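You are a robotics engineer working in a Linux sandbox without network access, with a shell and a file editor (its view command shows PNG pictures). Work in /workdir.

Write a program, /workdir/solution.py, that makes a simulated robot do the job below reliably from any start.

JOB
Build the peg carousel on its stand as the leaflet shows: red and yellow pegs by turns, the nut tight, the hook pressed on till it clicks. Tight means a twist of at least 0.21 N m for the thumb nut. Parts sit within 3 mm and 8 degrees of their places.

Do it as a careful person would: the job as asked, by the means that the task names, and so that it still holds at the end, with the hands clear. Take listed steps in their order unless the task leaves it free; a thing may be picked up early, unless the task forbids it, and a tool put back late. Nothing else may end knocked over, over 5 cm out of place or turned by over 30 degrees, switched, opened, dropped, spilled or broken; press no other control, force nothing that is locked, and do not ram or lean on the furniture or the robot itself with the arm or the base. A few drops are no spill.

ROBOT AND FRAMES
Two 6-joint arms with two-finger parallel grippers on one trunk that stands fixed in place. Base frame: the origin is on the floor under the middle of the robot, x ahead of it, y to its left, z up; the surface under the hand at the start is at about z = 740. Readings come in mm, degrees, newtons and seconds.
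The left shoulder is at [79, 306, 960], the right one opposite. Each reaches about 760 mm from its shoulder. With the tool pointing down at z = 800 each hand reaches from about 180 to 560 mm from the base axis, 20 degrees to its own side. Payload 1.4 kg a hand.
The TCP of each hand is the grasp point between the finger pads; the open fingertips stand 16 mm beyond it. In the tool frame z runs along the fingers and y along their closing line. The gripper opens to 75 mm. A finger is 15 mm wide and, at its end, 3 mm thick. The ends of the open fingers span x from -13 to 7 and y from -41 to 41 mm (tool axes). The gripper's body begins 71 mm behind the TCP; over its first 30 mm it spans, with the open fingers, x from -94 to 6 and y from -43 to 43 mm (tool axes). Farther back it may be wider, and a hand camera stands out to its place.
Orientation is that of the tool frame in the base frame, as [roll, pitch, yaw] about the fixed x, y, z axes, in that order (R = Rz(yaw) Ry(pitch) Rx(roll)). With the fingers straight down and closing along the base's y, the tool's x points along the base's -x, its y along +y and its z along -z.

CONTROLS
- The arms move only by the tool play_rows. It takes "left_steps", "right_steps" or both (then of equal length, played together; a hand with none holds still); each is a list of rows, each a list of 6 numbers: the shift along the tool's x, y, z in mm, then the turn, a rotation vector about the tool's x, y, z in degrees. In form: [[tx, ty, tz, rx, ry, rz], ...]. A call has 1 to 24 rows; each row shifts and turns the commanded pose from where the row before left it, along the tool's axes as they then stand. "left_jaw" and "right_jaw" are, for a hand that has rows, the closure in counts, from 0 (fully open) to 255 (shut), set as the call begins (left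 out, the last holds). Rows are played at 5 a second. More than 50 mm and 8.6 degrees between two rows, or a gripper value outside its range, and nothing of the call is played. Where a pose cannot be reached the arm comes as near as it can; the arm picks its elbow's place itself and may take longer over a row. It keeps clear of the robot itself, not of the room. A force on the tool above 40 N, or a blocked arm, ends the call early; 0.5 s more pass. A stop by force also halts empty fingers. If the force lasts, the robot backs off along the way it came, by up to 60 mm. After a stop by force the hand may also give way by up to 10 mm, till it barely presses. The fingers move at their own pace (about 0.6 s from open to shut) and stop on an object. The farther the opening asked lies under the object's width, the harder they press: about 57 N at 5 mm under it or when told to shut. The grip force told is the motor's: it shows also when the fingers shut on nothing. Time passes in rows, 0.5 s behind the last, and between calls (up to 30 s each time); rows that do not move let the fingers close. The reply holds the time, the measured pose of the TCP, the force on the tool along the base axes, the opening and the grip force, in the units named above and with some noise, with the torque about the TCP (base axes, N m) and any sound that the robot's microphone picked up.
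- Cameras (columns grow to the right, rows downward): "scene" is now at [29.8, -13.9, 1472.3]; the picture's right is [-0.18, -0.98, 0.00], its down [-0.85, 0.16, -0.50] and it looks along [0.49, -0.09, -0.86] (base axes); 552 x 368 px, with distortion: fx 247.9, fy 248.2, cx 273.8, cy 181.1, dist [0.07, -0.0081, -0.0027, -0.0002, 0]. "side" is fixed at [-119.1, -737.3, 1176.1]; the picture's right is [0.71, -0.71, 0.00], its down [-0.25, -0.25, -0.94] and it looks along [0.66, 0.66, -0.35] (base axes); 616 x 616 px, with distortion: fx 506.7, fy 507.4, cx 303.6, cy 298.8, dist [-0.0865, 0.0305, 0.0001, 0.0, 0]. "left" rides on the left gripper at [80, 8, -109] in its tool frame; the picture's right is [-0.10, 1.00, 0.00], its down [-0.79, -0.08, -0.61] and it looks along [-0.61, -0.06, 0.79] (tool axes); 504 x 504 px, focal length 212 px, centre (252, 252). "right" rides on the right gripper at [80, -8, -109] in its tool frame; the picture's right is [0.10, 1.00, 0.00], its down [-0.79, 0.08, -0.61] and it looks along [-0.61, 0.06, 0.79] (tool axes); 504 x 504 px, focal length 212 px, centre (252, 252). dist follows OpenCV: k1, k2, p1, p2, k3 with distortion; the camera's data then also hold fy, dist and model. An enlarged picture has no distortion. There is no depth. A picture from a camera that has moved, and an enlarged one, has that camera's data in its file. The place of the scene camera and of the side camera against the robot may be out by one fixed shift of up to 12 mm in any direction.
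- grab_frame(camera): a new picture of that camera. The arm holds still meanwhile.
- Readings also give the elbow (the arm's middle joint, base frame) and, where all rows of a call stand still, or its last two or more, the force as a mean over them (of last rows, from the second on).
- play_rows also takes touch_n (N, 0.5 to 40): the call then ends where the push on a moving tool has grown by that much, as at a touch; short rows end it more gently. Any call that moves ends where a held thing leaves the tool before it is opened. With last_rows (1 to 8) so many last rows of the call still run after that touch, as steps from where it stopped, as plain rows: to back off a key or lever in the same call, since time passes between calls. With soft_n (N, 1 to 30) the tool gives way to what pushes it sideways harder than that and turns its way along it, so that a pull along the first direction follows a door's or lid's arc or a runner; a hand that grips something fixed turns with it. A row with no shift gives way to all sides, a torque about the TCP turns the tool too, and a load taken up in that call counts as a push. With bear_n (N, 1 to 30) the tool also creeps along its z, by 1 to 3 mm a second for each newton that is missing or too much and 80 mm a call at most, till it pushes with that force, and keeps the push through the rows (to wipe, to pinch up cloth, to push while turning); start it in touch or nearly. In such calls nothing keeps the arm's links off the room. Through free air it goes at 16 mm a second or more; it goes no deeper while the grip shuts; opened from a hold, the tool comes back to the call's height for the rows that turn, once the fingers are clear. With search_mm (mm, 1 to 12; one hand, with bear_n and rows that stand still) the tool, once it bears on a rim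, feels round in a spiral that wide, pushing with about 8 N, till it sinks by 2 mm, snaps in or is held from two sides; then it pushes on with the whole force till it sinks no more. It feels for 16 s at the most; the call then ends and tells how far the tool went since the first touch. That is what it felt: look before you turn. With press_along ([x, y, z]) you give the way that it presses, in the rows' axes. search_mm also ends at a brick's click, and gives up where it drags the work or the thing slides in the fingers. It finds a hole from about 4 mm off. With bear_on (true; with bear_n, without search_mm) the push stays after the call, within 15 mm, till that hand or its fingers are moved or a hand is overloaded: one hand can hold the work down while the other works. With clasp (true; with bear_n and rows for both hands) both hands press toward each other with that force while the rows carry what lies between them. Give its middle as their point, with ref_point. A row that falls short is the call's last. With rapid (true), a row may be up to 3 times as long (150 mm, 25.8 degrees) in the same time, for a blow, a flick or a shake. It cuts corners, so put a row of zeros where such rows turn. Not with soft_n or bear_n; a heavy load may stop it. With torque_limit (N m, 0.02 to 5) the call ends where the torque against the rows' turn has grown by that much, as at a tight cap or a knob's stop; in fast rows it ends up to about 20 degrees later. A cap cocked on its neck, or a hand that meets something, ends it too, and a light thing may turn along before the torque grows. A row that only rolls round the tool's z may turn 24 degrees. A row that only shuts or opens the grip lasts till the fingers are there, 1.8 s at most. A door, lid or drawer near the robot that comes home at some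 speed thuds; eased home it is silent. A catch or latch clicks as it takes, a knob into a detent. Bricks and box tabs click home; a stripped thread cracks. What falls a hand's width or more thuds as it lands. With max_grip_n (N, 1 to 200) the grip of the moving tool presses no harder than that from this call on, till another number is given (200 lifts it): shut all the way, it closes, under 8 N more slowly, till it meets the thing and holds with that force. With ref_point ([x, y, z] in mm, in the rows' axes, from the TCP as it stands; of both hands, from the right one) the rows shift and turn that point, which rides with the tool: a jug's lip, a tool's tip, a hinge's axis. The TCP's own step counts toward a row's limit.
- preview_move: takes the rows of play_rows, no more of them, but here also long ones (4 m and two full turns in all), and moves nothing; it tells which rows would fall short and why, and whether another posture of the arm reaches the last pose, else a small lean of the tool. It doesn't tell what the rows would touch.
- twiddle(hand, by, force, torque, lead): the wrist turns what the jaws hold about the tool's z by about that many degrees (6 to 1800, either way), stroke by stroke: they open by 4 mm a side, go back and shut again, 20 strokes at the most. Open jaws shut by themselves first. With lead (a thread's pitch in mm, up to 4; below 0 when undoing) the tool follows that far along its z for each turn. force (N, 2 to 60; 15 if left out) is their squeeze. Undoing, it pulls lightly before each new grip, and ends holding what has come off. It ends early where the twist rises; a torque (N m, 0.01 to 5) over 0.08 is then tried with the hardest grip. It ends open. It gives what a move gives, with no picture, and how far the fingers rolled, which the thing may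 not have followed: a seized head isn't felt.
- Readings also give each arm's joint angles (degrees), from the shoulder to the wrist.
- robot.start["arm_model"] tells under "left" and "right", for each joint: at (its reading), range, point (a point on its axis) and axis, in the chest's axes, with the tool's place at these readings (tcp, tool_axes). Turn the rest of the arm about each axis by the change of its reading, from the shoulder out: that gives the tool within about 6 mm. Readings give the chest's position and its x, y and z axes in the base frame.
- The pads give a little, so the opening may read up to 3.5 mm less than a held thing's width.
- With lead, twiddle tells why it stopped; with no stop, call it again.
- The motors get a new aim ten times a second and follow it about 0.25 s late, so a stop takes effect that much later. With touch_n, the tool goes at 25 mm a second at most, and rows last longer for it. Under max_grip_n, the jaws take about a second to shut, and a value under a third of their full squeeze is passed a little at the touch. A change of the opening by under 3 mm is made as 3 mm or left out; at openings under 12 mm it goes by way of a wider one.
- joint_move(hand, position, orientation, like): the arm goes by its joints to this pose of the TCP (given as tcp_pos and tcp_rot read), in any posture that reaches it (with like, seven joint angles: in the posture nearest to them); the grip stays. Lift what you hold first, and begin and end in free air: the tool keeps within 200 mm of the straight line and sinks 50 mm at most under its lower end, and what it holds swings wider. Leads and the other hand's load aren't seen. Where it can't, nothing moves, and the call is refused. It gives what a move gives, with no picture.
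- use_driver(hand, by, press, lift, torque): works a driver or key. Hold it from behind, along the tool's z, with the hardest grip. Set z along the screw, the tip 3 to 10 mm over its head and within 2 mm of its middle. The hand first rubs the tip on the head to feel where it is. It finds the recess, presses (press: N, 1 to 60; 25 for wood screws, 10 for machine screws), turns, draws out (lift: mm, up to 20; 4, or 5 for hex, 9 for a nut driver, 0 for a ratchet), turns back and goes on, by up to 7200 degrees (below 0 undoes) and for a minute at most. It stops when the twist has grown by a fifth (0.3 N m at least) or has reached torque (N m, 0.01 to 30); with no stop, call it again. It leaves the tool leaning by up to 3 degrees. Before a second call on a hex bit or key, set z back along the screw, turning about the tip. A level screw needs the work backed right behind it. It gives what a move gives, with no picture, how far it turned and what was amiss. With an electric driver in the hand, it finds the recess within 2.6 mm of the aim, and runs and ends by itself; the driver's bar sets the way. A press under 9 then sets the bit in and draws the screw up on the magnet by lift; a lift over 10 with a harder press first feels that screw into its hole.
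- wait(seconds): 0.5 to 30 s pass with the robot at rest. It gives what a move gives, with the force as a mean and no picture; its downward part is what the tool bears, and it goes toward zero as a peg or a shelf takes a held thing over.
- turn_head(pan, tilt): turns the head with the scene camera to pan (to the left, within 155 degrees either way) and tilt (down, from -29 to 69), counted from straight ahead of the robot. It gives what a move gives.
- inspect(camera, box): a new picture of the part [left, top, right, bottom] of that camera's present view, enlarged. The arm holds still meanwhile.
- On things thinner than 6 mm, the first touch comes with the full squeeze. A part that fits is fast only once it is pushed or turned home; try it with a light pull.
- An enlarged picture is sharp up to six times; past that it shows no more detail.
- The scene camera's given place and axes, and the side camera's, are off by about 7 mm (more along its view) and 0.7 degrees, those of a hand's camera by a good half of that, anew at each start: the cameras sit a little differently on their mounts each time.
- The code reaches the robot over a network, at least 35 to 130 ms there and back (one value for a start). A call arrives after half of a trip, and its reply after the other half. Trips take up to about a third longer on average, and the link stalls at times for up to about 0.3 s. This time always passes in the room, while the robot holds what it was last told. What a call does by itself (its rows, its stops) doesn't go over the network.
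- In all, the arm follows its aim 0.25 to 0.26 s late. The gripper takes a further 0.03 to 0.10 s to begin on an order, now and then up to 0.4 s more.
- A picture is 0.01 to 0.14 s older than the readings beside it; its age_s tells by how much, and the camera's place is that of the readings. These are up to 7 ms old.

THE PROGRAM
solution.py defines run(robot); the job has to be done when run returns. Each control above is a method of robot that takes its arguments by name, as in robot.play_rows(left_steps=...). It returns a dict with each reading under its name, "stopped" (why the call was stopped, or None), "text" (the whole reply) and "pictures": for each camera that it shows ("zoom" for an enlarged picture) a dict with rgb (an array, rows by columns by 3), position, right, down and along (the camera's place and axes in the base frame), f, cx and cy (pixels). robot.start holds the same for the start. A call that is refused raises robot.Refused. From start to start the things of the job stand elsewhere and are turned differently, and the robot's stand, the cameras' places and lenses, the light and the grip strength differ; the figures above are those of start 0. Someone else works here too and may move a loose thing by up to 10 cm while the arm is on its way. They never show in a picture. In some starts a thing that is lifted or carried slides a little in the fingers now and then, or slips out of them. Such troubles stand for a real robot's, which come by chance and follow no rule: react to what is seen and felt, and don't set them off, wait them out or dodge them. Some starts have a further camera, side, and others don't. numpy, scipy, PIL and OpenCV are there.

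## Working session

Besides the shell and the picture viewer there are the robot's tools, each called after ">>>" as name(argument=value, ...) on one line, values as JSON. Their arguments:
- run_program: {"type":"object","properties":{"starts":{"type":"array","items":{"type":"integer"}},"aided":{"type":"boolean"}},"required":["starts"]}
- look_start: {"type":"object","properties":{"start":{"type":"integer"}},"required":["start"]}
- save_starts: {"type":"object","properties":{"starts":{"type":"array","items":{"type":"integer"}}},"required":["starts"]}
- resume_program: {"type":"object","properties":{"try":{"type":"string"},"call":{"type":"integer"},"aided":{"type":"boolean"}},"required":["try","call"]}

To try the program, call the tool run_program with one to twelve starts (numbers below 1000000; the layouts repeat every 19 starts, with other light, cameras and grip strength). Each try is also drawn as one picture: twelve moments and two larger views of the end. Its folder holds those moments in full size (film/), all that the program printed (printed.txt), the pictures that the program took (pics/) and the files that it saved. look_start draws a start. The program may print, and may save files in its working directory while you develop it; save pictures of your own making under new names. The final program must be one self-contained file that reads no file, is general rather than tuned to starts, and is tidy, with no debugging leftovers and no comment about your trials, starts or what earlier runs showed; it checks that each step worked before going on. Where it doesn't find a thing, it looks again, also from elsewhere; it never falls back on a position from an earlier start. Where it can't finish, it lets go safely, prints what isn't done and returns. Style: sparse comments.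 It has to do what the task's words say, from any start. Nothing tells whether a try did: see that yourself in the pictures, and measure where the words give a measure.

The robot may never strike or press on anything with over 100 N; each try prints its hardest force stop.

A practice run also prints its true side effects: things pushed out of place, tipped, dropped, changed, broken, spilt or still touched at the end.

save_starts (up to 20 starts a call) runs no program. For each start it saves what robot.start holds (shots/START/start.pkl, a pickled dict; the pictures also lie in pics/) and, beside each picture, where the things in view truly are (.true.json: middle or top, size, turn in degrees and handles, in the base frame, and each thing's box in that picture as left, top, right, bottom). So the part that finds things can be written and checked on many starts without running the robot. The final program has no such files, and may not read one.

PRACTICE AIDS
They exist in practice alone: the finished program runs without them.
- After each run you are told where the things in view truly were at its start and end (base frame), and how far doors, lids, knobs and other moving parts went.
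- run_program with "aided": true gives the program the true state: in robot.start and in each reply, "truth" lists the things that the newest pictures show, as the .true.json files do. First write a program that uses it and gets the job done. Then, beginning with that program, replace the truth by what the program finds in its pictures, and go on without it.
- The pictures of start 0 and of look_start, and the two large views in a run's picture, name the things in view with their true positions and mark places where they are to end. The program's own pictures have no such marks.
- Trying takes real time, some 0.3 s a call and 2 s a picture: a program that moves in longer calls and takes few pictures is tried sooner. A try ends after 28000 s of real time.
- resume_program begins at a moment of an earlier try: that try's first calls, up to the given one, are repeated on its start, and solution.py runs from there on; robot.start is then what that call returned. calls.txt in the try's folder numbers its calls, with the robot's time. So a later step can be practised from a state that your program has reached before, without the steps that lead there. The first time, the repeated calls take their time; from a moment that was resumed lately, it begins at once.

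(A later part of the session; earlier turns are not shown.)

```bash
cd /workdir; wc -l src/*.py; ls runs | tail -30; cat dev/mk.sh; cat dev/full.py; cat dev/xp.py
```

```text
   170 src/a_math.py
   125 src/b_solid.py
    89 src/c_model.py
   284 src/d_vision.py
   199 src/e_arm.py
   291 src/f_find.py
   138 src/g_room.py
   129 src/h_plan.py
   385 src/h_route.py
   372 src/i_see.py
   204 src/j_skill.py
   200 src/k_fasten.py
   166 src/l_job.py
    11 src/m_run.py
  2763 total
021_start17
021_start2
021_start3
022_start0
022_start1
022_start11
022_start14
022_start15
022_start17
022_start2
022_start3
022_start5
022_start9
023_start2
024_start0
024_start1
024_start6
025_start1
026_start0
026_start1
026_start11
026_start15
026_start17
026_start2
026_start3
026_start4
026_start5
026_start6
026_start7
026_start9
#!/bin/bash
# [LIMIT=s] mk.sh exp.py [state.pkl]: build solution.py from src + experiment
cd /workdir; cat src/[a-l]_*.py dev/xp.py $1 | sed "s/@LIMIT@/${LIMIT:-6000}/" > solution.py
if [ -n "$2" ]; then python3 -c "
import base64,sys
print('STATE = pickle.loads(__import__(\"base64\").b64decode(%r))' % base64.b64encode(open('$2','rb').read()))" >> solution.py; fi
python3 -m py_compile solution.py


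def run(robot):
    global LIMIT
    LIMIT = @LIMIT@
    try:
        if 'STATE' in globals():
            w = load_state(Builder, robot, STATE)
        else:
            w = _LOG['w'] = Builder(robot)
            w.begin()
        w.build()
    except Exception:
        note(traceback.format_exc())
    note('UNDONE', w.undone())
    print('UNDONE', w.undone())


import pickle, traceback
np.set_printoptions(precision=2, suppress=True, linewidth=200)
_T0, LIMIT = time.time(), 9999
_LOG = {'f': None, 'n': 0, 'rig': None}


def note(*a, view=None, bodies=(), views=()):
    if _LOG['f'] is None:
        _LOG['f'] = open('out.txt', 'w')
    tag = ''
    for view in [view] * (view is not None) + list(views):
        _LOG['n'] += 1
        tag += ' [v%03d]' % _LOG['n']
        im = np.clip(view.rgb, 0, 255).astype(np.uint8)[..., ::-1].copy()
        names = {id(s): k for k, s in dict(SHAPES, STAND=STAND, HUB=HUB, PALM=PALM, F1=FINGERS[1], F0=FINGERS[-1], CAMERA=CAMERA).items()}
        pickle.dump(dict(jpg=cv2.imencode('.jpg', im, [1, 96])[1], f=view.f, c=view.c, T=view.T, gains=view.gains,
                         blind=[(names[id(s)], T) for s, T in view.blind], others=[(names[id(s)], T) for s, T in view.others],
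                         world=[(names[id(s)], T) for s, T in _LOG['w'].world.bodies()] if _LOG['w'].world else [], bodies=[(names[id(s)], T) for s, T in bodies]),
                    open('v%03d.pkl' % _LOG['n'], 'wb'))
    rig = _LOG['rig']
    print('%d %.0fs' % (rig.count, getattr(rig, 'last', {}).get('time_s', 0)) if rig else '', *a, tag, file=_LOG['f'], flush=True)


_call = Rig.call


def _counted(self, name, **k):
    _LOG['rig'] = self
    self.count = getattr(self, 'count', 0) + 1
    t0 = time.time()
    r = _call(self, name, **k)
    if 'c' not in _LOG:
        _LOG['c'] = open('calls.pkl', 'wb')
    pickle.dump(dict(n=self.count, name=name, k=k, t0=t0, t1=time.time(), aim={h: a.aim for h, a in self.arms.items()},
                     r={a: b for a, b in r.items() if a != 'pictures'}), _LOG['c'])
    _LOG['c'].flush()
    if 'left_tcp_pos' in r:
        self.last = r
    odd = [l for l in r.get('text', '').split('\n') if any(x in l.lower() for x in ('sound', 'click', 'thud', 'short', 'crack', 'hear'))]
    if r.get('stopped') or odd:
        note('!!', name, r.get('stopped'), odd)
    return r


Rig.call = _counted


def save_state(w):
    st = dict(kit=w.rig.kit, frame=w.frame, scene=(w.scene.T, w.scene.gains), hub=w.world.hub, clutter=[s.points for s in w.world.clutter[:-1]],
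              parts=[dict((k, v) for k, v in p.__dict__.items() if k != 'shape') for p in w.world.parts], count=w.rig.count, failed=w.planner.failed,
              reply={k: v for k, v in w.rig.last.items() if k != 'pictures'},
              extra={k: v for k, v in w.__dict__.items() if isinstance(v, (int, float, bool, str, set))},
              arms={h: dict(cal=a.cal.__dict__, held=w.world.parts.index(a.held) if a.held else None,
                            rest={k: v for k, v in a.__dict__.items() if k not in ('cal', 'held', 'rig')}) for h, a in w.arms.items()})
    pickle.dump(st, open('state%04d.pkl' % w.rig.count, 'wb'))
    note('STATE', w.rig.count, 'real %.0f' % (time.time() - _T0))
    if time.time() - _T0 > LIMIT:
        raise TimeoutError


def load_state(cls, robot, st):
    class Fake:
        start = dict(st['reply'], pictures={h: dict(right=EX, down=EY, along=EZ, position=ORIGIN, f=1, cx=1, cy=1, rgb=np.zeros((2, 2, 3))) for h in HANDS + ('scene',)})
    w = cls(Fake)
    w.rig.robot, w.rig.kit, w.frame, w.rig.count, w.rig.last = robot, st['kit'], st['frame'], st['count'], st['reply']
    w.__dict__.update(st['extra'])
    w.scene = type('S', (), dict(T=st['scene'][0], gains=st['scene'][1]))
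    w.world = World(st['kit'], [Solid(p, PLAIN) for p in st['clutter']])
    w.world.hub = st['hub']
    w.planner = Planner(w.arms, w.world)
    w.planner.failed = st['failed']
    _LOG['w'] = w
    for d in st['parts']:
        p = Part(d['kind'], STILL)
        p.__dict__.update(d)
        w.world.parts.append(p)
    for h, d in st['arms'].items():
        a = w.arms[h]
        a.__dict__.update(d['rest'])
        a.cal.__dict__.update(d['cal'])
        a.held = None if d['held'] is None else w.world.parts[d['held']]
    _LOG['rig'] = w.rig
    return w
```

```bash
cd /workdir; cat src/i_see.py
```

```text
# ---------------------------------------------------------------- looking and moving

PARK = {hand: np.array([side * 95, -10, 105, 80, 0, 0.0]) for hand, side in zip(HANDS, (1, -1))}
LIFTS = [np.zeros(6)] + [a * np.array(v) for a in (5, 10, 16, 24, 34) for v in ((0, -1, 0, 0.6, 0, 0), (0, -1.9, 1.5, 0.4, 0, 0))]
# A hand that watches looks past its fingertips.
GAZE = rot(EX, 15) @ EZ
POSTS = np.array([rot(EZ, yaw) @ rot(EY, -tilt) @ DOWN @ rot(EZ, roll) for yaw in range(0, 360, 15)
                  for tilt in range(15, 76, 15) for roll in range(-90, 91, 45)])


def ease(s):
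    s = np.clip(s, 0, 1)
    return s * s * (3 - 2 * s)


def round_about(points, margin):
    return (np.reshape(points, (-1, 1, 3)) + block(*[(-margin, margin)] * 3)).reshape(-1, 3)


class Worker:
    """Surveys the table, looks with the hands and moves them about."""

    def __init__(self, robot):
        self.rig = Rig(robot)
        self.arms = self.rig.arms
        self.world = self.planner = self.scene = None
        self.frame = np.array(robot.start['pictures']['scene']['rgb'].shape[1::-1])
        self.rng = np.random.default_rng(1)

    def other(self, arm):
        return self.arms[OTHER[arm.hand]]

    def begin(self):
        for hand, arm in self.arms.items():
            arm.follow(np.linspace(arm.q, PARK[hand], 17)[1:])
        for pan, tilt in ((0, 57), (20, 52), (-20, 52), (0, 45), (0, 65)):
            self.rig.call('turn_head', pan=pan, tilt=tilt)
            wide = self.rig.picture('scene', [0, 0, *self.frame])
            kit = find_kit(wide, 749.0)
            if kit is not None:
                break
        else:
            raise Trouble('the stand was not found')
        self.rig.kit = kit
        self.scene = View(wide, inv(kit) @ camera_pose(wide))
        white_balance(self.scene)
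        self.survey()
        for arm in self.arms.values():
            self.calibrate(arm)

    def scene_view(self):
        """An enlarged picture of the whole work area from the head."""
        wide = self.rig.picture('scene', [0, 0, *self.frame])
        uv = View(wide, self.scene.T).pixel(block(WORK_X, WORK_Y, (TABLE_Z, 80)))
        low, high, tile = np.maximum(uv.min(0), 0), np.minimum(uv.max(0), self.frame), np.array([120, 80])
        counts = np.ceil((high - low - tile) / (tile - 15)).astype(int) + 1
        corners = [np.linspace(a, b, n).astype(int) for a, b, n in zip(low, high - tile, counts)]
        tiles = [self.rig.picture('scene', [x, y, x + tile[0], y + tile[1]]) for x in corners[0] for y in corners[1]]
        view = View(mosaic(wide, tiles), self.scene.T, self.scene.gains)
        white_balance(view)
        others = self.world.bodies()[2:] if self.world else []
        fit_camera(view, [(STAND, STILL)], others, inv(view.T)[:3, 3], [(view.T, spread(8, 1))], [10, 6, 3, 2, 2])
        self.scene = view
        return view

    def survey(self):
        """Park the hands, check what is built and find all loose parts."""
        for arm in self.arms.values():
            self.park(arm)
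        view = self.scene_view()
        clutter, hidden = find_clutter(view)
        if self.world is None:
            self.world = World(self.rig.kit, clutter)
            self.planner = Planner(self.arms, self.world)
        world = self.world
        others = [b for b in world.built() if b[0] is not HUB]
        T, _, support = fit_body([view], HUB, world.hub, [(STILL, spread([1.5, 1.5, 0.05], [0.05, 0.05, 4]))], [8, 4, 2], others)
        note('hub', to_vec(T), support)  #DBG
        if support[0] > 0.4:
            world.move_hub(T)
        doubtful = [p for p in world.parts if p.place and not self.shows(view, p)]
        before, world.parts = [p for p in world.parts if not p.place], [p for p in world.parts if p.place]
        self.find_loose(view, hidden, before)
        if doubtful:
            for part in doubtful:
                self.check(part)
            before += [p for p in doubtful if not p.place]
            world.parts = [p for p in world.parts if p.place]
            self.find_loose(view, hidden, before)
        note('survey', [(p.kind, p.centre.round().tolist(), len(p.rivals)) for p in world.parts if not p.place], view=view, bodies=world.bodies())  #DBG

    def find_loose(self, view, hidden, before):
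        world, hidden = self.world, hidden | ~area_mask(view, WORK_X, WORK_Y, (TABLE_Z, 40))
        for kind, count in COUNTS.items():
            old = [p for p in before if p.kind == kind]
            found = find_parts(view, kind, count - sum(p.kind == kind for p in world.parts), world.bodies(), hidden, [p.lay for p in old])
            for part in found:
                part.moves = max((p.moves for p in old if np.linalg.norm(apply(p.lay, p.shape.centre) - part.centre) < 25), default=0)
            world.parts += found

    def shows(self, view, part):
        """Whether the head sees a part in its place."""
        T, _, support = fit_body([view], part.shape, part.T, [(part.T, spread(1.5, 3))], [5, 2.5], self.world.bodies(part))
        off = np.linalg.norm(view.pixel(apply(T, part.shape.corners)) - view.pixel(apply(part.T, part.shape.corners)), axis=1).max()
        note('shows', part.place, '%.1f px' % off, support)  #DBG
        return support[0] > 0.45 and off < 5

    def check(self, part):
        """Look at a built part with both hands."""
        eyes, across = [], ORIGIN
        for arm in self.arms.values():
            if self.watch(arm, apply(part.T, SKINS[part.shape][::20]), self.world.bodies(part), across):
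                eyes.append(arm)
                across = part.centre - (arm.tool() @ arm.mount)[:3, 3]
        self.sits(part, eyes)
        for arm in eyes:
            self.park(arm)

    def sits(self, part, eyes):
        """Whether a part sits in its place, as some hands see it. If not, it counts as loose again."""
        views = self.anchored(eyes, part.place, apply(part.T, part.shape.corners), [part.body], part)
        support, T, _ = self.locate(views, part.shape, part.T, doubt_of([1.5, 1.5, 2.5], 3), lambda _: self.world.bodies(part))
        off = offset_from(T, part.T, part.shape.centre)
        if part.kind not in ('arm', *PEGS):
            off[5] = 0
        note('sits', part.place, '%.2f' % support, off, views=views, bodies=[(part.shape, T)])  #DBG
        play = 1.4 if part.kind in (*PEGS, 'hook', 'nut') else 1.0
        if support > 0.4 and np.linalg.norm(off[:3]) < 2.0 * play and np.linalg.norm(off[3:]) < 5 * play:
            return True
        part.place, part.fast = None, False
        if support > 0.4:
            part.T = part.lay = T
        return False

    def socket(self, place):
        """The part that takes a peg, or None."""
        return next((p for p in self.world.parts if place and place[0] in PEGS and p.place == ('arm', place[1])), None)

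    def anchored(self, eyes, place, points, hiding, *without):
        """Enlarged views of some points and of what bears a place, with their cameras put right against that."""
        world, base = self.world, self.socket(place)
        if not place:
            return [self.zoom(arm, round_about(points, 10)) for arm in eyes]
        if base:
            shape, T, doubt = base.shape, base.T, doubt_of([0.7, 1.0, 0.4], [0.4, 0.4, 1.0], base.T)
        else:
            shape, T, doubt = HUB, world.hub, doubt_of([0.8, 0.8, 0.1], [0.1, 0.1, 2.0])
        views = [self.zoom(arm, round_about(np.r_[points, apply(T, shape.corners)], 6)) for arm in eyes]
        hiding = hiding + [b for b in world.bodies(base, *without) if b[0] is not HUB or base]
        support, X, fits = self.locate(views, shape, T, doubt, lambda _: hiding, 1.3)
        note('anchor', '%.2f' % support, offset_from(X, T, shape.centre), *[('%.2f %.1f' % f[1:], offset_from(f[0], X, shape.centre)[:3]) for f in fits])  #DBG
        if support > 0.4:
            for view, (seen, met, shown) in zip(views, fits):
                if met > 0.42 and shown > 0.3:
                    view.T = X @ inv(seen) @ view.T
            if base:
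                base.T = X
            else:
                world.move_hub(X)
        return views

    def locate(self, views, shape, T, doubt, hiding, error=0.25):
        """The pose near T that suits all views best. Returns its edge support, the pose and each view's own fit."""
        views, best = [view.shaded(shape.solids[0].colour) for view in views], (-NEVER, 0.0, T, [])
        for attempt in range(14 * bool(views)):
            jolt = self.rng.multivariate_normal(np.zeros(6), doubt) * (attempt >= len(views)) * (1 + attempt / 10)
            first = attempt % len(views)
            X, fits = fuse(views[first:] + views[:first], shape, T, doubt * (1 + 2 * jolt.any()),
                           nudged(T, jolt, apply(T, shape.centre)), hiding, error)
            fits, off = [fits[view] for view in views], offset_from(X, T, shape.centre)
            support, shown = np.array([fit[1:] for fit in fits]).T
            worth = shown @ (support - 0.4) - 0.004 * off @ np.linalg.solve(doubt, off)
            if worth > best[0] + 0.02:
                best = (worth, shown @ support / max(shown.sum(), 0.5), X, fits)
                weakest = support[shown > 0.3].min(initial=1)
            if weakest > 0.75 - attempt / 60:
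                break
        return best[1:]

    def refit(self, part, views, info):
        """Fit a part's pose anew, if the views show it well enough."""
        px = window(views[-1], part.centre, 1)[2]
        T, _, support = fit_body(views, part.shape, part.T, [(part.T, info)],
                                 np.clip(np.array([4, 2, 1]) * px, 2.5, 20), self.world.bodies(part))
        note('refit', part.kind, support, offset_from(T, part.T, part.shape.centre), view=views[-1], bodies=[(part.shape, T)])  #DBG
        if support[0] > 0.4:
            part.T = T
        return support[0] > 0.4

    # ---- hand cameras

    def hand_view(self, arm, box=None):
        other = self.other(arm)
        return View(self.rig.picture(arm.hand, box), arm.tool() @ arm.mount, arm.gains, gripper_bodies(inv(arm.mount), arm.width),
                    gripper_bodies(other.tool(), other.width) + [(CAMERA, other.tool())])

    def zoom(self, arm, points):
        """An enlarged picture of some points."""
        f, middle, full = arm.lens
        C = apply(inv(arm.tool() @ arm.mount), points)
        uv = np.clip(f * C[:, :2] / np.maximum(C[:, 2:], 1) + middle, 0, full)
        size = int(np.clip(np.ptp(uv, axis=0).max() + 8, full / 5, full))
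        corner = np.clip((uv.min(0) + uv.max(0) - size) / 2, 0, full - size).astype(int)
        return self.hand_view(arm, [*corner, *(corner + size)])

    def look(self, arm):
        """A wide picture from a hand. The stand in it tells where the hand truly is."""
        kit, world = self.rig.kit, self.world
        covariance = arm.cal.expect(arm.q, kit)
        view = self.hand_view(arm)
        arm.gains = white_balance(view)
        expected, sigma, tcp = view.T, np.sqrt(np.diag(covariance)), inv(arm.mount)[:3, 3]
        doubt = view.f * (np.linalg.norm(sigma[:3]) / 200 + np.radians(np.linalg.norm(sigma[3:])))
        reaches = [r for r in (22, 14, 9) if r < 2 * doubt] + [6, 4, 2.5]
        other, blind, best = self.other(arm), view.blind, (0.0, 0.0, None, None)
        hiding = [p.body for p in world.loose()] + ([(other.held.shape, other.load())] if other.held else [])
        view.blind = blind + ([(arm.held.shape, inv(arm.grip @ arm.mount))] if arm.held else [])
        for attempt in range(14 if doubt > 12 else 5):
            if attempt == 1:
                covariance = arm.cal.expect(arm.q, kit, 2.0)
            jolt = self.rng.multivariate_normal(np.zeros(6), covariance) * (attempt > 1) * (1 + 0.05 * attempt)
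            view.T = nudged(expected, jolt, arm.tool()[:3, 3])
            info, support, count = fit_camera(view, world.built(), hiding, tcp, [(expected, np.linalg.inv(covariance))],
                                              reaches if attempt == 0 else [16, 10, 6, 4, 2.5])
            off = offset_from(view.T, expected, tcp)
            worth = support - 0.003 * max(off @ np.linalg.solve(covariance, off) - 12, 0)
            if count > 40 and worth > best[0] - 0.02 * (attempt == 1):
                best = (worth, support, view.T, info)
            if best[0] > 0.68 or (count < 30 and doubt < 12):
                break
        view.located = best[0] > 0.5
        if view.located:
            arm.cal.learn(arm.q, kit, best[2] @ inv(arm.mount), best[3])
        view.T, view.blind = arm.tool() @ arm.mount, blind
        note('look', arm.hand, 'sup %.2f %.2f n %d tries %d doubt %.0f' % (best[0], best[1], count, attempt, doubt), offset_from(view.T, expected, tcp), view=view, bodies=world.bodies())  #DBG
        return view

    def fit_mount(self, arm):
        """Find the camera's place on the hand from the fingers in its picture."""
        view = self.hand_view(arm, [162, 162, 342, 342])
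        view.T, view.blind, view.others = arm.mount, [], []
        grey = view.image.mean(2)
        view.maps[DARK] = ramp(grey, *(np.percentile(grey, [60, 8]) @ [[0.7, 0.3], [0.3, 0.7]])).astype(np.float32)
        fingers = gripper_bodies(STILL, arm.width)[1:]
        _, support, _ = fit_camera(view, fingers, [], ORIGIN, [(arm.mount, spread([2.5, 2.5, 5], 0.3, arm.mount))], [32, 24, 14, 8, 4, 3])
        note('mount', arm.hand, to_vec(inv(arm.mount) @ view.T), '%.2f' % support, view=view, bodies=fingers)  #DBG
        if support > 0.7:
            arm.mount = view.T
        return support > 0.7

    def outlook(self, arm, spot, distance, tilt, roll=0.0):
        """The joints at which a hand's camera looks at a spot, or None."""
        way = spot - apply(inv(self.rig.kit), ARM_BASE[arm.hand])
        R = rot(EZ, np.degrees(np.arctan2(way[1], way[0]))) @ rot(EY, -tilt) @ DOWN @ rot(EZ, roll)
        q, margin = arm.joints(pose(R, spot - R @ arm.mount[:3, 2] * distance))
        return q if margin > 3 and self.room(arm, q[None])[0] > 14 else None

    def calibrate(self, arm):
        side = 1 if arm.hand == 'left' else -1
        if arm.width < 74:
            arm.jaw(75)
        for x, y, tilt in ((-70, 510, -5), (-120, 500, -15), (20, 520, 0), (-70, 560, 10), (190, 250, 5)):
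            q = self.outlook(arm, np.array([x, side * y, TABLE_Z]), 190, tilt)
            if q is not None:
                self.travel(arm, q)
                if self.fit_mount(arm):
                    break
        located = 0
        for y, distance, tilt, roll in ((40, 230, 5, 0), (130, 190, 25, 60), (130, 190, 10, -60), (0, 170, 30, 0), (200, 200, 0, 0), (0, 260, 15, 0)):
            q = self.outlook(arm, np.array([-30, side * y, 40]), distance, tilt, roll)
            if q is not None and located < 3:
                self.travel(arm, q)
                located += self.look(arm).located
        if not located:
            raise Trouble(f'the {arm.hand} camera does not find the stand')
        self.park(arm)

    def watch(self, arm, points, hiding, across):
        """Bring a free hand to where it sees some points from the side, crosswise to a way. Returns whether it could."""
        rays = POSTS @ arm.mount[:3, :3] @ GAZE
        n = np.repeat(np.flatnonzero((rays[:, 2] < -0.22) & (rays[:, 2] > -0.75)), 3)
        rays, distance = rays[n], np.resize([280.0, 360, 450], len(n))
        eyes = points.mean(0) - rays * distance[:, None]
        q, margin = arm.joints(pose(POSTS[n], eyes - POSTS[n] @ arm.mount[:3, 3]))
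        cost = (distance / 250 + 8 * (rays[:, 2] + 0.42) ** 2 + 2.5 * (unit(rays * [1, 1, 0]) @ unit(across * [1, 1, 0])) ** 2
                + np.exp(-np.maximum(margin, 0) / 10) + np.abs(q - arm.q).max(1) / 200)
        links = link_points(arm.hand, q)[:, 2:]
        fine = (margin > 6) & ((links[..., 0] > 230) | (np.abs(links[..., 1]) > 280)).all(1)
        order = [n for n in np.argsort(cost) if fine[n]][:250]
        other, best = self.other(arm), (NEVER, None)
        hiding = hiding + gripper_bodies(other.tool(), other.width) + [(CAMERA, other.tool())]
        for n in np.array(order)[self.room(arm, q[order]) > 19][:70] if order else ():
            if cost[n] < best[0]:
                hidden = [shape.hides(apply(inv(T), points), apply(inv(T), eyes[n]), 0) for shape, T in hiding]
                hidden += [solid.hides(points, eyes[n]) for solid in self.world.clutter]
                best = min(best, (cost[n] + 5 * np.any(hidden, 0).mean(), n))
        if best[1] is None:
            return False
        note('watch', arm.hand, '%.1f %.1f' % (best[0], cost[best[1]]), rays[best[1]], distance[best[1]], unit(across))  #DBG
        self.travel(arm, q[best[1]])
        self.look(arm)
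        return True

    # ---- free motion

    def room(self, arm, path):
        """The room that a hand and its load have at joint positions."""
        T, cloud, other = arm.tool(path), self.world.cloud(), self.other(arm)
        cloud = np.r_[cloud, gripper_cloud(other.tool(), other.width)]
        if other.held:
            cloud = np.r_[cloud, cloud_of([(other.held.shape, other.load())], 2.0)]
        apart = np.linalg.norm(link_points(arm.hand, path)[:, :, None] - link_points(other.hand, other.q), axis=-1).min((1, 2))
        room = [gripper_room(T, arm.width, cloud), floor_room(T, arm.width), self.world.wrist_room(arm.hand, path), (apart - 120) / 2]
        if arm.held:
            X = T @ inv(arm.grip)
            P = apply(X, arm.held.shape.corners)
            room += [part_room(arm.held.kind, X, cloud), (P[..., 2] - floor_height(P)).min(1)]
        return np.min(room, 0)

    def way(self, arm, start, goal):
        """The joint path with the least lift that has room, and by how much it falls short of that."""
        s = np.linspace(0, 1, 160)[:, None]
        best = (NEVER, None)
        for lift in LIFTS:
            along = ease((s - 0.12) / 0.76) if lift.any() else s
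            path = start + (goal - start) * along + lift * ease(np.minimum(s, 1 - s) / 0.3)
            path = np.clip(path, np.minimum(LOW, np.minimum(start, goal)), np.maximum(HIGH, np.maximum(start, goal)))
            T = fk(arm.hand, path)
            step = to_vec(inv(T[:-1]) @ T[1:])
            length = np.r_[0, np.cumsum(np.maximum(np.linalg.norm(step[:, :3], axis=1), 5.5 * np.linalg.norm(step[:, 3:], axis=1)))]

            def at(distances):
                return np.array([np.interp(distances, length, joint) for joint in path.T]).T

            d = np.linspace(0, length[-1], int(length[-1] / 12) + 2)
            room = self.room(arm, at(d))
            short = (np.minimum(14, np.minimum(room[0] + 0.2 * d, room[-1] + 0.2 * d[::-1]) - 1.5) - room).max()
            if short < best[0]:
                count = int(length[-1] / 30) + 3
                u = np.arange(1, count + 1) / count
                best = (short, at(length[-1] * (0.45 * u + 0.55 * ease(u))))
            if short <= 0:
                break
        return best

    def travel(self, arm, goal):
        if np.abs(goal - arm.q).max() < 0.3:
            return
        if (goal < LOW - 3).any() or (goal > HIGH + 3).any():
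            raise Trouble('a pose is out of reach')
        short, path = self.way(arm, arm.q, goal)
        for middle in ((0.0, 95.0, 60.0), (-20.0, 110.0, 60.0), (10.0, 60.0, 70.0)) if short > 0 else ():
            via = np.r_[(arm.q[0] + goal[0]) / 2, middle, 0, (arm.q[5] + goal[5]) / 2]
            first, second = self.way(arm, arm.q, via), self.way(arm, via, goal)
            if short > 0 and max(first[0], second[0]) < short and self.room(arm, via[None])[0] > 14:
                short, path = max(first[0], second[0]), np.r_[first[1], second[1]]
        note('travel', arm.hand, len(path), '%.1f' % short, goal.round())  #DBG
        if short > 9:
            raise Trouble('no free way')
        path = np.r_[[arm.q], path, path[-1:]]
        try:
            arm.follow(path[1:])
        except Trouble:
            reached = max(np.abs(path - arm.q).sum(1).argmin(), 1)
            arm.follow(path[max(reached - 2, 0):reached][::-1])
            raise

    def park(self, arm):
        if np.abs(arm.q - PARK[arm.hand]).max() > 4:
            self.travel(arm, PARK[arm.hand])
```

```bash
cd /workdir; cat src/j_skill.py src/k_fasten.py
```

```text
# ---------------------------------------------------------------- taking parts up and putting them down

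GRIP_FORCE, DRAG_FORCE = 40, 4.0


def centred(grip, planned):
    """A grip as the closing fingers leave it: square to them and in their middle."""
    R = swing(grip[:3, 1], planned[:3, 1]) @ grip[:3, :3]
    return pose(R, grip[:3, 3] + planned[:3, 1] * (planned[:3, 1] @ (planned[:3, 3] - grip[:3, 3])))


def squared(grip):
    """The two grips that may come of closing on an arm's bar across its corners, with their grades."""
    middle, closing = SHAPES['arm'].solids[0].centre, grip[:3, 1]
    return [(turned(grip, swing(closing, axis * np.sign(axis @ closing)), middle), grade)
            for axis, grade in ((EY, SURE), (EZ, INTERIM))]


class Handler(Worker):
    """Takes parts up, passes them on, slides them and puts them down."""

    @contextlib.contextmanager
    def trying(self, arm, T):
        """Plans shun a tool pose at which a step ends in trouble."""
        try:
            yield
        except Trouble:
            self.planner.failed[arm.hand].append(T)
            raise

    def examine(self, arm, part):
        """Look closely at a loose part."""
        self.look(arm)
        view = self.zoom(arm, round_about(apply(part.T, part.shape.corners), 14))
        others, colour = self.world.bodies(part), COLOURS[part.kind]
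        alike = [(shape, T) for shape, T in others if (shape.colour == colour).any()]
        ignored = sum(silhouette(view, *body) for body in alike + [(shape, view.T @ T) for shape, T in view.blind]) > 0
        weight, shaded = evidence(view, colour, ignored), view.shaded(colour)
        fits = [judged(shaded, part.kind, weight, part.T, others, 1.0 - 0.05 * n, n == 0) for n in range(2)]
        fits += [judged(shaded, part.kind, weight, T, others, 0.9) for T in part.rivals]
        if max(fits, key=lambda fit: fit[0])[2] < 0.78:
            sight = unit(part.centre - self.scene.T[:3, 3])
            fits += [judged(shaded, part.kind, weight, shifted(part.T, way * far), others, 0.85)
                     for way in (sight, *part.T[:3, :3].T) if way is sight or abs(way[2]) < 0.7 for far in (-18, -8, 8, 18)]
        _, mean, support, T = max(fits, key=lambda fit: fit[0])
        note('examine', part.kind, 'mean %.2f sup %.2f' % (mean, support), np.argmax([f[0] for f in fits]), offset_from(T, part.T, part.shape.centre), view=view, bodies=[(part.shape, T)])  #DBG
        if mean < 0.2 or support < 0.48:
            raise Trouble(f'a {part.kind} is not where it was')
        part.T = part.lay = nearest_twin(part.kind, T, part.T)
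        part.rivals = []

    def between_fingers(self, arm, part):
        """Whether a part still lies as it did, now that the open fingers stand round it."""
        view = self.hand_view(arm, [132, 132, 372, 372]).shaded(COLOURS[part.kind])
        others = self.world.bodies(part)
        shown, whole = (visible_edges(view, part.shape, part.T, hiding, 9999)[1].sum() for hiding in (others, ()))
        return shown < max(0.5 * whole, 12) or self.refit(part, [view], spread(1.5, 2))

    def approach(self, arm, T, opening):
        """Bring a hand to where it looks at a tool pose, with the other hand out of the way."""
        self.park(self.other(arm))
        if abs(arm.width - opening) > 5:
            arm.jaw(opening)
        self.travel(arm, arm.joints(backed(T, LOOK_BACK))[0])

    def close_on(self, arm, T, grasps, g, opening):
        """Shut the fingers on a part that is at pose T."""
        arm.jaw(0, GRIP_FORCE)
        note('grip', 'width %.1f of %.1f' % (arm.width, grasps.width[g]), offset_from(arm.tool(), T @ grasps.T[g], ORIGIN))  #DBG
        if not -4.5 - 3 * (grasps.grade[g] == ROUGH) < arm.width - grasps.width[g] < 4 or arm.width < 3:
            arm.jaw(opening)
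            arm.line(backed(arm.tool(), LOOK_BACK))
            raise Trouble('the fingers missed a part')
        arm.grip, arm.grade = centred(inv(T) @ arm.tool(), grasps.T[g]), grasps.grade[g]

    def pick(self, part, leg):
        """Take a part up. Returns False if it lies otherwise than the plan had it."""
        arm, grasps, cloud = self.arms[leg.hand], GRASPS[part.kind], self.world.cloud(part)
        grasp, width = grasps.T[leg.g], grasps.width[[leg.g]]
        planned = part.T @ grasp
        with self.trying(arm, planned):
            self.approach(arm, planned, min(width[0] + 34, 75))
            self.examine(arm, part)
            T = part.T @ grasp
            T = shifted(T, EZ * np.clip(0.8 - floor_room(T[None], width + OPENINGS[0])[0], 0, 2.0))
            far, turn = gap(planned, T)
            (cost,), (opening,) = self.planner.access(T[None], width, cloud)
            lift, = self.planner.lifts(part, T[None], width, cloud)
            if far > 8 or turn > 12 or cost == NEVER or not lift.any() or arm.joints(T)[1] < 0:
                note('replan', '%.1f %.1f' % (far, turn), cost, lift)  #DBG
                self.planner.failed[arm.hand].append(planned)
                return False
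            arm.jaw(opening)
            arm.line(backed(T, 30), step=8)
            arm.line(T, step=5)
            off = arm.settle(T, near=(1.0, 1.0, 0.8), lean=1.2, tries=6)
            note('at', '%.1f' % off, offset_from(arm.tool(), T, ORIGIN), arm.force)  #DBG
            if off > 3.2 or not self.between_fingers(arm, part):
                arm.line(backed(arm.tool(), LOOK_BACK), step=8)
                raise Trouble(f'the fingers do not get round a {part.kind}')
            self.close_on(arm, part.T, grasps, leg.g, opening)
            arm.held, part.T = part, None
            part.moves += 1
            arm.line(shifted(arm.tool(), lift), step=5)
            self.see_held(arm, [self.zoom(arm, round_about(apply(arm.load(), part.shape.corners), 10))])
            part.lay = shifted(arm.load(), -lift)
        return True

    def see_held(self, arm, views):
        """Find how the part sits in the fingers. Returns whether it was seen."""
        part, tool = arm.held, arm.tool()
        if arm.width < 3:
            raise Trouble(f'a {part.kind} slipped out')
        doubt = doubt_of([2.5, 1.2, 2.5], [1.5, 5, 1.5], tool)
        if part.kind == 'hook':
            spin = np.r_[ORIGIN, 8 * arm.load()[:3, 2]]
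            doubt += np.outer(spin, spin)
        grips = squared(arm.grip) if arm.grade == ROUGH else [(arm.grip, arm.grade)]
        fits = [(*self.locate(views, part.shape, tool @ inv(grip), doubt, lambda _: self.world.bodies()), grade) for grip, grade in grips]
        support, T, seen, grade = max(fits, key=lambda fit: fit[0])
        note('held', part.kind, ['%.2f' % f[0] for f in fits], to_vec(inv(tool) @ T @ arm.grip), *['%.2f %.1f' % f[1:] for f in seen], views=views, bodies=[(part.shape, T)])  #DBG
        if support > 0.4:
            arm.grip, arm.grade = inv(T) @ tool, grade
        return support > 0.4

    def hand_over(self, giver, leg):
        """Pass the held part to the other hand, which is returned."""
        taker, part = self.other(giver), giver.held
        grasps, g = GRASPS[part.kind], leg.detail
        opening = grasps.width[g] + 14
        self.park(taker)
        with self.trying(taker, leg.target @ grasps.T[g]):
            self.travel(giver, giver.joints(leg.target @ giver.grip)[0])
            self.see_held(giver, [self.look(giver)])
            T = giver.load()
            taker.jaw(opening + 20)
            self.travel(taker, taker.joints(backed(T @ grasps.T[g], LOOK_BACK))[0])
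            self.look(taker)
            for back, doubt in ((22, doubt_of(3.5, 3)), (0, doubt_of(2, 2))):
                near = self.zoom(taker, round_about(apply(T, part.shape.corners), 10))
                near.others = []
                support, X, _ = self.locate([near], part.shape, T, doubt, lambda X: gripper_bodies(X @ giver.grip, giver.width))
                note('offer', '%.2f' % support, offset_from(X, T, part.shape.centre), view=near, bodies=[(part.shape, X)] + gripper_bodies(X @ giver.grip, giver.width))  #DBG
                if support < 0.45 or giver.width < 3:
                    taker.line(backed(taker.tool(), 30))
                    raise Trouble('a hand does not see what the other offers')
                T = X
                taker.jaw(opening)
                taker.line(backed(T @ grasps.T[g], back), step=5)
            taker.settle(T @ grasps.T[g], near=(1.2, 1.2, 1.2), lean=1.5, tries=5)
            self.close_on(taker, T, grasps, g, opening)
        giver.jaw(giver.width + 12)
        giver.held, taker.held, part.passed = None, part, True
        giver.line(backed(giver.tool(), LOOK_BACK), step=7)
        self.park(giver)
        self.see_held(taker, [self.zoom(taker, round_about(apply(taker.load(), part.shape.corners), 10))])
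        return taker

    def release(self, arm, T, place=None):
        part = arm.held
        arm.jaw(arm.width + 9)
        part.T, part.lay, part.place, part.passed, arm.held = T, T, place, False, None
        arm.line(backed(arm.tool(), LOOK_BACK - 10), step=7)

    def put_down(self, arm, target):
        """Lay the held part on the mat."""
        kind = arm.held.kind
        self.park(self.other(arm))
        with self.trying(arm, target @ arm.grip):
            self.travel(arm, arm.joints(shifted(target, EZ * 25) @ arm.grip)[0])
            self.see_held(arm, [self.look(arm)])
            T = shifted(target, EZ * 0.5) @ arm.grip
            arm.line(shifted(T, EZ * max(-floor_room(T[None], arm.width + 9)[0], 0)), step=4)
            self.release(arm, target)
        if not steady(kind, target):
            self.survey()

    def slide(self, part, hand, T, shift):
        """Slide a part with the tips of the shut fingers, which first touch it at pose T."""
        arm, touch, pushing = self.arms[hand], inv(part.T) @ T, part.kind != 'cover'
        run_up = -RUN_UP * unit(shift) if pushing else 3 * EZ
        self.planner.failed[hand].append(T)
        self.approach(arm, shifted(T, run_up), 40)
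        self.examine(arm, part)
        moved = apply(part.T @ touch, TIP * EZ) - apply(T, TIP * EZ)
        if np.linalg.norm(moved) > (3 if pushing else 7):
            return
        # Between fixed things the fingers keep to their planned line.
        T = shifted(T, (moved @ unit(shift)) * unit(shift) if pushing else moved)
        arm.jaw(0, 10)
        arm.line(backed(shifted(T, run_up), 12), step=7)
        arm.line(shifted(T, run_up), step=4)
        arm.settle(shifted(T, run_up), TIP * EZ, near=(1.2, 1.2, 0.8), lean=1.5, tries=4)
        along = np.r_[np.zeros(3), np.linspace(0, 1, int(np.linalg.norm(shift) / 4) + 2)]
        path = arm.joints(shifted(np.array([T] * len(along)), along[:, None] * shift))[0]
        arm.follow([q + arm.lead(q, TIP * EZ, -EZ * DRAG_FORCE * min(n / 3, not pushing)) for n, q in enumerate(path)],
                   free=False, touch_n=15)
        note('slid', offset_from(arm.tool(), shifted(T, shift), TIP * EZ), arm.force)  #DBG
        arm.line(shifted(arm.tool(), -3 * unit(shift) if pushing else 6 * EZ), step=3)
        arm.line(backed(arm.tool(), LOOK_BACK), step=7)
        part.T = part.lay = shifted(part.T, shift)
        self.survey()


# ---------------------------------------------------------------- fitting parts

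# The point of a part that goes in first, how far it goes in, and how well it has to be aimed.
MATE = {'arm': (0, 0, -10.4), 'red': (0, 0, -50), 'yellow': (0, 0, -50), 'cover': (0, 0, 0), 'nut': (0, 0, 0), 'hook': (0, 0, 0)}
ENTRY = {'arm': 10.4, 'red': 50.2, 'yellow': 50.2, **{kind: STUD_TOP - z for kind, z in STACK.items()}}
SLACK = {'arm': 0.35, 'red': 0.7, 'yellow': 0.7, 'cover': 0.45, 'nut': 0.45, 'hook': 0.4}
# A part feels for its hole on a line through it: how far out, how high over the rim, and the push outward and up.
SWEEP = np.array([(-2, 2.5, 0, 0), (-2, 1.2, 0, 0), (-2, 0, 0, 0), (-2, -0.8, 0, -1.5), (-2, -0.8, 0.5, -3), (-1.2, -0.8, 1.2, -3.5),
                  (-0.4, -0.8, 1.2, -3.5), (0.4, -0.8, 1.2, -3.5), (1.2, -0.8, 1.2, -3.5), (2, -0.8, 1.2, -3.5)])
DIP = np.array([(0, high, 0, 0) for high in np.linspace(2.5, -7.5, 7)])
# How high over its place a part stays till it is screwed or pressed home.
PROUD = {'nut': 8.7, 'hook': 3.0}
PITCH, TWIST, WRIST_FRICTION = 1.5, 0.29, 0.08


def nut_grip(tilt):
    """A grip that keeps the fingertips above the nut's underside."""
    R = rot(EY, tilt) @ DOWN
    return pose(R, [0, 0, 2.2 + 6 * abs(R[2, 0])] - R @ [1, 0, TIP])


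class Fitter(Handler):
    """Fits parts to the carousel, screws the nut down and presses the hook home."""

    def seat(self, place, seat):
        """Where a pose on the ideal carousel lies on the real one. A seat with no place is one in the rack."""
        base = self.socket(place)
        return (base.T @ inv(PLACES['arm'][base.place][0]) if base else self.world.hub if place else STILL) @ seat

    def sight(self, eyes, place, seat):
        """Look at the part in the last of some hands and at its place. Returns the tool's pose for the part to sit there."""
        arm = eyes[-1]
        part = arm.held
        mouth = apply(self.seat(place, seat), MATE[part.kind]) + EZ * ENTRY[part.kind]
        views = self.anchored(eyes, place, np.r_[apply(arm.load(), part.shape.corners), round_about(mouth, 12)], [(part.shape, arm.load())])
        self.see_held(arm, views)
        return self.seat(place, seat) @ arm.grip

    def hover(self, arm, place, seat):
        """Bring the held part over its place, and the other hand to watch. Returns the hands that see it."""
        part, other, T = arm.held, self.other(arm), self.seat(place, seat)
        self.park(other)
        self.travel(arm, arm.joints(shifted(T, EZ * HOVER[part.kind]) @ arm.grip)[0])
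        self.look(arm)
        mouth = apply(T, MATE[part.kind]) + EZ * ENTRY[part.kind]
        points = np.r_[apply(arm.load(), SKINS[part.shape][::30]), round_about(mouth + 8 * EZ, 5)]
        watched = self.watch(other, points, self.world.bodies(), mouth - (arm.tool() @ arm.mount)[:3, 3])
        return [other, arm][not watched:]

    def lower(self, eyes, place, seat, target, drop):
        """Try the held part in its place, and lower it to the end if it goes in. Returns how high it stays."""
        arm = eyes[-1]
        kind = arm.held.kind
        point = apply(inv(arm.grip), MATE[kind])

        def height(T):
            return offset_from(arm.tool(), T, apply(inv(arm.grip), MATE[kind]))[2]

        steps, axes = DIP if kind in PEGS else SWEEP, np.array([arm.outward(target), EZ])
        path = shifted(np.array([target] * len(steps)), steps[:, :2] @ axes + ENTRY[kind] * EZ)
        arm.line(path[0], step=4)
        left = arm.settle(path[0], point, near=(0.9, SLACK[kind], 1.2), lean=0.8)
        e0 = offset_from(arm.tool(), path[0], point)  #DBG
        arm.follow([q + arm.lead(q, point, push @ axes) for q, push in zip(arm.joints(path[1:])[0], steps[1:, 2:])], free=False)
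        e1 = offset_from(arm.tool(), target, point)  #DBG
        target = self.sight(eyes, place, seat)
        note('enter', place, 'left %.1f' % left, 'q2 %.0f' % arm.q[2], axes[0][:2], e0[:3], e1[:3], offset_from(arm.tool(), target, apply(inv(arm.grip), MATE[kind])), arm.force)  #DBG
        if height(target) < ENTRY[kind] - 2.5:
            arm.line(shifted(target, EZ * (drop if kind in PEGS else -2.0)), step=3, free=False)
            if abs(height(target) - drop) > 2.5:
                target = self.sight(eyes, place, seat)
            note('down', offset_from(arm.tool(), target, apply(inv(arm.grip), MATE[kind])), arm.force)  #DBG
        return height(target)

    def fit(self, arm, place, seat, drop):
        """Put the held part in its place, let go and see that it sits. Returns False if its grip won't do for that."""
        part, planned = arm.held, self.seat(place, seat) @ arm.grip
        with self.trying(arm, planned):
            eyes = self.hover(arm, place, seat)
            for attempt in range(7):
                target = self.sight(eyes, place, seat)
                low = shifted(target, EZ * drop)[None]
                if gripper_room(low, arm.width, self.world.cloud())[0] < 0 or arm.joints(low)[1] < 0 or gap(planned, target)[1] > 25:
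                    note('poor grip', gap(planned, target), gripper_room(low, arm.width, self.world.cloud()), arm.joints(low)[1])  #DBG
                    self.planner.failed[arm.hand].append(target)
                    arm.line(shifted(arm.tool(), EZ * 12))
                    return False
                search = SLACK[part.kind] * min(attempt // 2, 2) * (rot(EZ, 137.5 * attempt) @ EX)
                high = self.lower(eyes, place, seat, shifted(target, search), drop)
                if high < PROUD.get(part.kind, drop) + 4.5:
                    break
                arm.line(shifted(arm.tool(), EZ * (ENTRY[part.kind] + 5 - min(high, ENTRY[part.kind]))), step=2)
            else:
                raise Trouble(f'a {part.kind} does not go in')
            if part.kind == 'hook':
                part.fast = self.press_home(arm)
            self.release(arm, shifted(self.seat(place, seat), EZ * high * (part.kind == 'nut')), place)
            if not self.sits(part, eyes):
                raise Trouble(f'a {part.kind} does not sit')
        return True

    def bear(self, arm, point, forces):
        """Bear down with a point of the tool, with each of some forces in turn."""
        lead = arm.lead(arm.q, point, -EZ)
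        arm.play([arm.q + lead * f + np.where(lead > 0, arm.lag[1], arm.lag[0]) * np.minimum(np.abs(lead) * f, 1) for f in forces])

    def press_home(self, arm):
        """Press the held hook down. Returns whether it clicked."""
        point, heard = inv(arm.grip)[:3, 3], self.rig.clicks
        T0 = arm.tool()  #DBG
        with contextlib.suppress(Trouble):
            for force in range(6, 34, 3):
                self.bear(arm, point, [force - 2, force - 1, force])
                note('press', force, offset_from(arm.tool(), T0, point), arm.force, arm.moment)  #DBG
                if self.rig.clicks > heard:
                    break
            self.bear(arm, point, [force * 0.6, force * 0.3, 0])
        return self.rig.clicks > heard

    def best_stroke(self):
        """The hand and grip that turn the nut farthest in one go, with the first and the last angle."""
        yaws, cloud, best = np.arange(-360.0, 360, 5), self.world.cloud(), (0, None)
        for arm in self.arms.values():
            for tilt in np.arange(-45, 46, 5):
                T = pose(rot(EZ, yaws), apply(self.world.hub, EZ * STACK['nut'])) @ nut_grip(tilt)
                q, margin = arm.joints(T)
                fine = (margin > 5) & (arm.joints(shifted(T, 40 * EZ))[1] > 0) & (self.world.wrist_room(arm.hand, q) > 15)
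                if fine.any():
                    fine[fine] = gripper_room(shifted(T[fine], 6 * EZ), 46, cloud) > 3
                    ends = np.flatnonzero(np.diff(np.r_[0, fine, 0])).reshape(-1, 2)
                    for first, last in ends:
                        worth = min(yaws[last - 1] - yaws[first], 190) - abs(tilt)
                        best = max(best, (worth, (arm, nut_grip(tilt), yaws[last - 1], yaws[first])), key=lambda b: b[0])
        if best[1] is None:
            raise Trouble('no hand can turn the nut')
        return best[1]

    def nut_height(self, arm, nut):
        self.look(arm)
        if not self.refit(nut, [self.zoom(arm, round_about(nut.centre, 20))], spread([1, 1, 3], 1)):
            raise Trouble('the nut is not seen on the stud')
        nut.T = pose(None, nut.T[:3, 3])
        return nut.T[2, 3] - STACK['nut']

    def tighten(self, nut):
        """Run the nut down with a light grip, then twist it tight in small steps."""
        arm, grip, first, last = self.best_stroke()
        note('stroke', arm.hand, to_vec(grip), first, last)  #DBG
        self.park(self.other(arm))

        def at(yaws, sink=0.0):
            return shifted(pose(rot(EZ, yaws), nut.T[:3, 3]) @ grip, np.multiply.outer(-np.asarray(sink), EZ))

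        def sweep(a, b):
            return np.linspace(a, b, int(abs(b - a) / 8) + 2)[1:]

        arm.jaw(46)
        self.travel(arm, arm.joints(at(first, -30))[0])
        self.nut_height(arm, nut)
        arm.line(at(first), step=5)
        force, before = 40, np.inf
        for stroke in range(60):
            gap_left = self.nut_height(arm, nut)
            firm = gap_left < 0.8 or (gap_left < 1.6 and before - gap_left < 0.15)
            before = gap_left
            if arm.settle(at(first), near=(1.0, 1.0, 0.7), lean=1.0) > 2.5:
                raise Trouble('the fingers do not get round the nut')
            e0 = offset_from(arm.tool(), at(first), ORIGIN)  #DBG
            arm.jaw(0, force if firm else 10)
            note('regrip', 'gap %.2f' % gap_left, firm, e0, offset_from(arm.tool(), at(first), ORIGIN), arm.width, arm.squeeze)  #DBG
            if firm:
                twist, end = self.twist(arm, at, first, last)
                if twist >= TWIST:
                    arm.jaw(46)
                    arm.line(shifted(arm.tool(), 30 * EZ), step=6)
                    nut.fast = True
                    return
                force = min(force + 10, 80) if twist > 0.12 else force
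            else:
                end = max(last, first - max(gap_left - 0.2, 0.5) / PITCH * 360)
                yaws = sweep(first, end)
                path = arm.joints(at(yaws, (first - yaws) / 360 * PITCH))[0]
                arm.follow([q + arm.lead(q, ORIGIN, -2.0 * EZ) for q in path], free=False)
                note('turned', first - end, offset_from(arm.tool(), at(end), ORIGIN), arm.force, arm.moment, arm.width)  #DBG
            arm.jaw(46)
            arm.follow(arm.joints(at(sweep(end, first), -1.0))[0])
        raise Trouble('the nut does not get tight')

    def twist(self, arm, at, yaw, last):
        """Turn the gripped nut step by step. Returns the twist that it stood, beyond the wrist's friction, and the angle."""
        felt, most = [0.0, 0.0], 0.0
        while yaw > last + 3 and most < TWIST and most - max(felt[-4:]) < 0.08:
            yaw = max(yaw - (10 if max(felt[-2:]) < 0.1 and len(felt) > 4 else 3.5), last)
            arm.follow([arm.joints(at(yaw))[0]], free=False)
            felt.append(arm.moment[2] - WRIST_FRICTION)
            most = max(most, np.mean(felt[-3:]))
            note('twist', yaw, '%.2f' % felt[-1], offset_from(arm.tool(), at(yaw), ORIGIN), arm.width)  #DBG
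        return most, yaw
```

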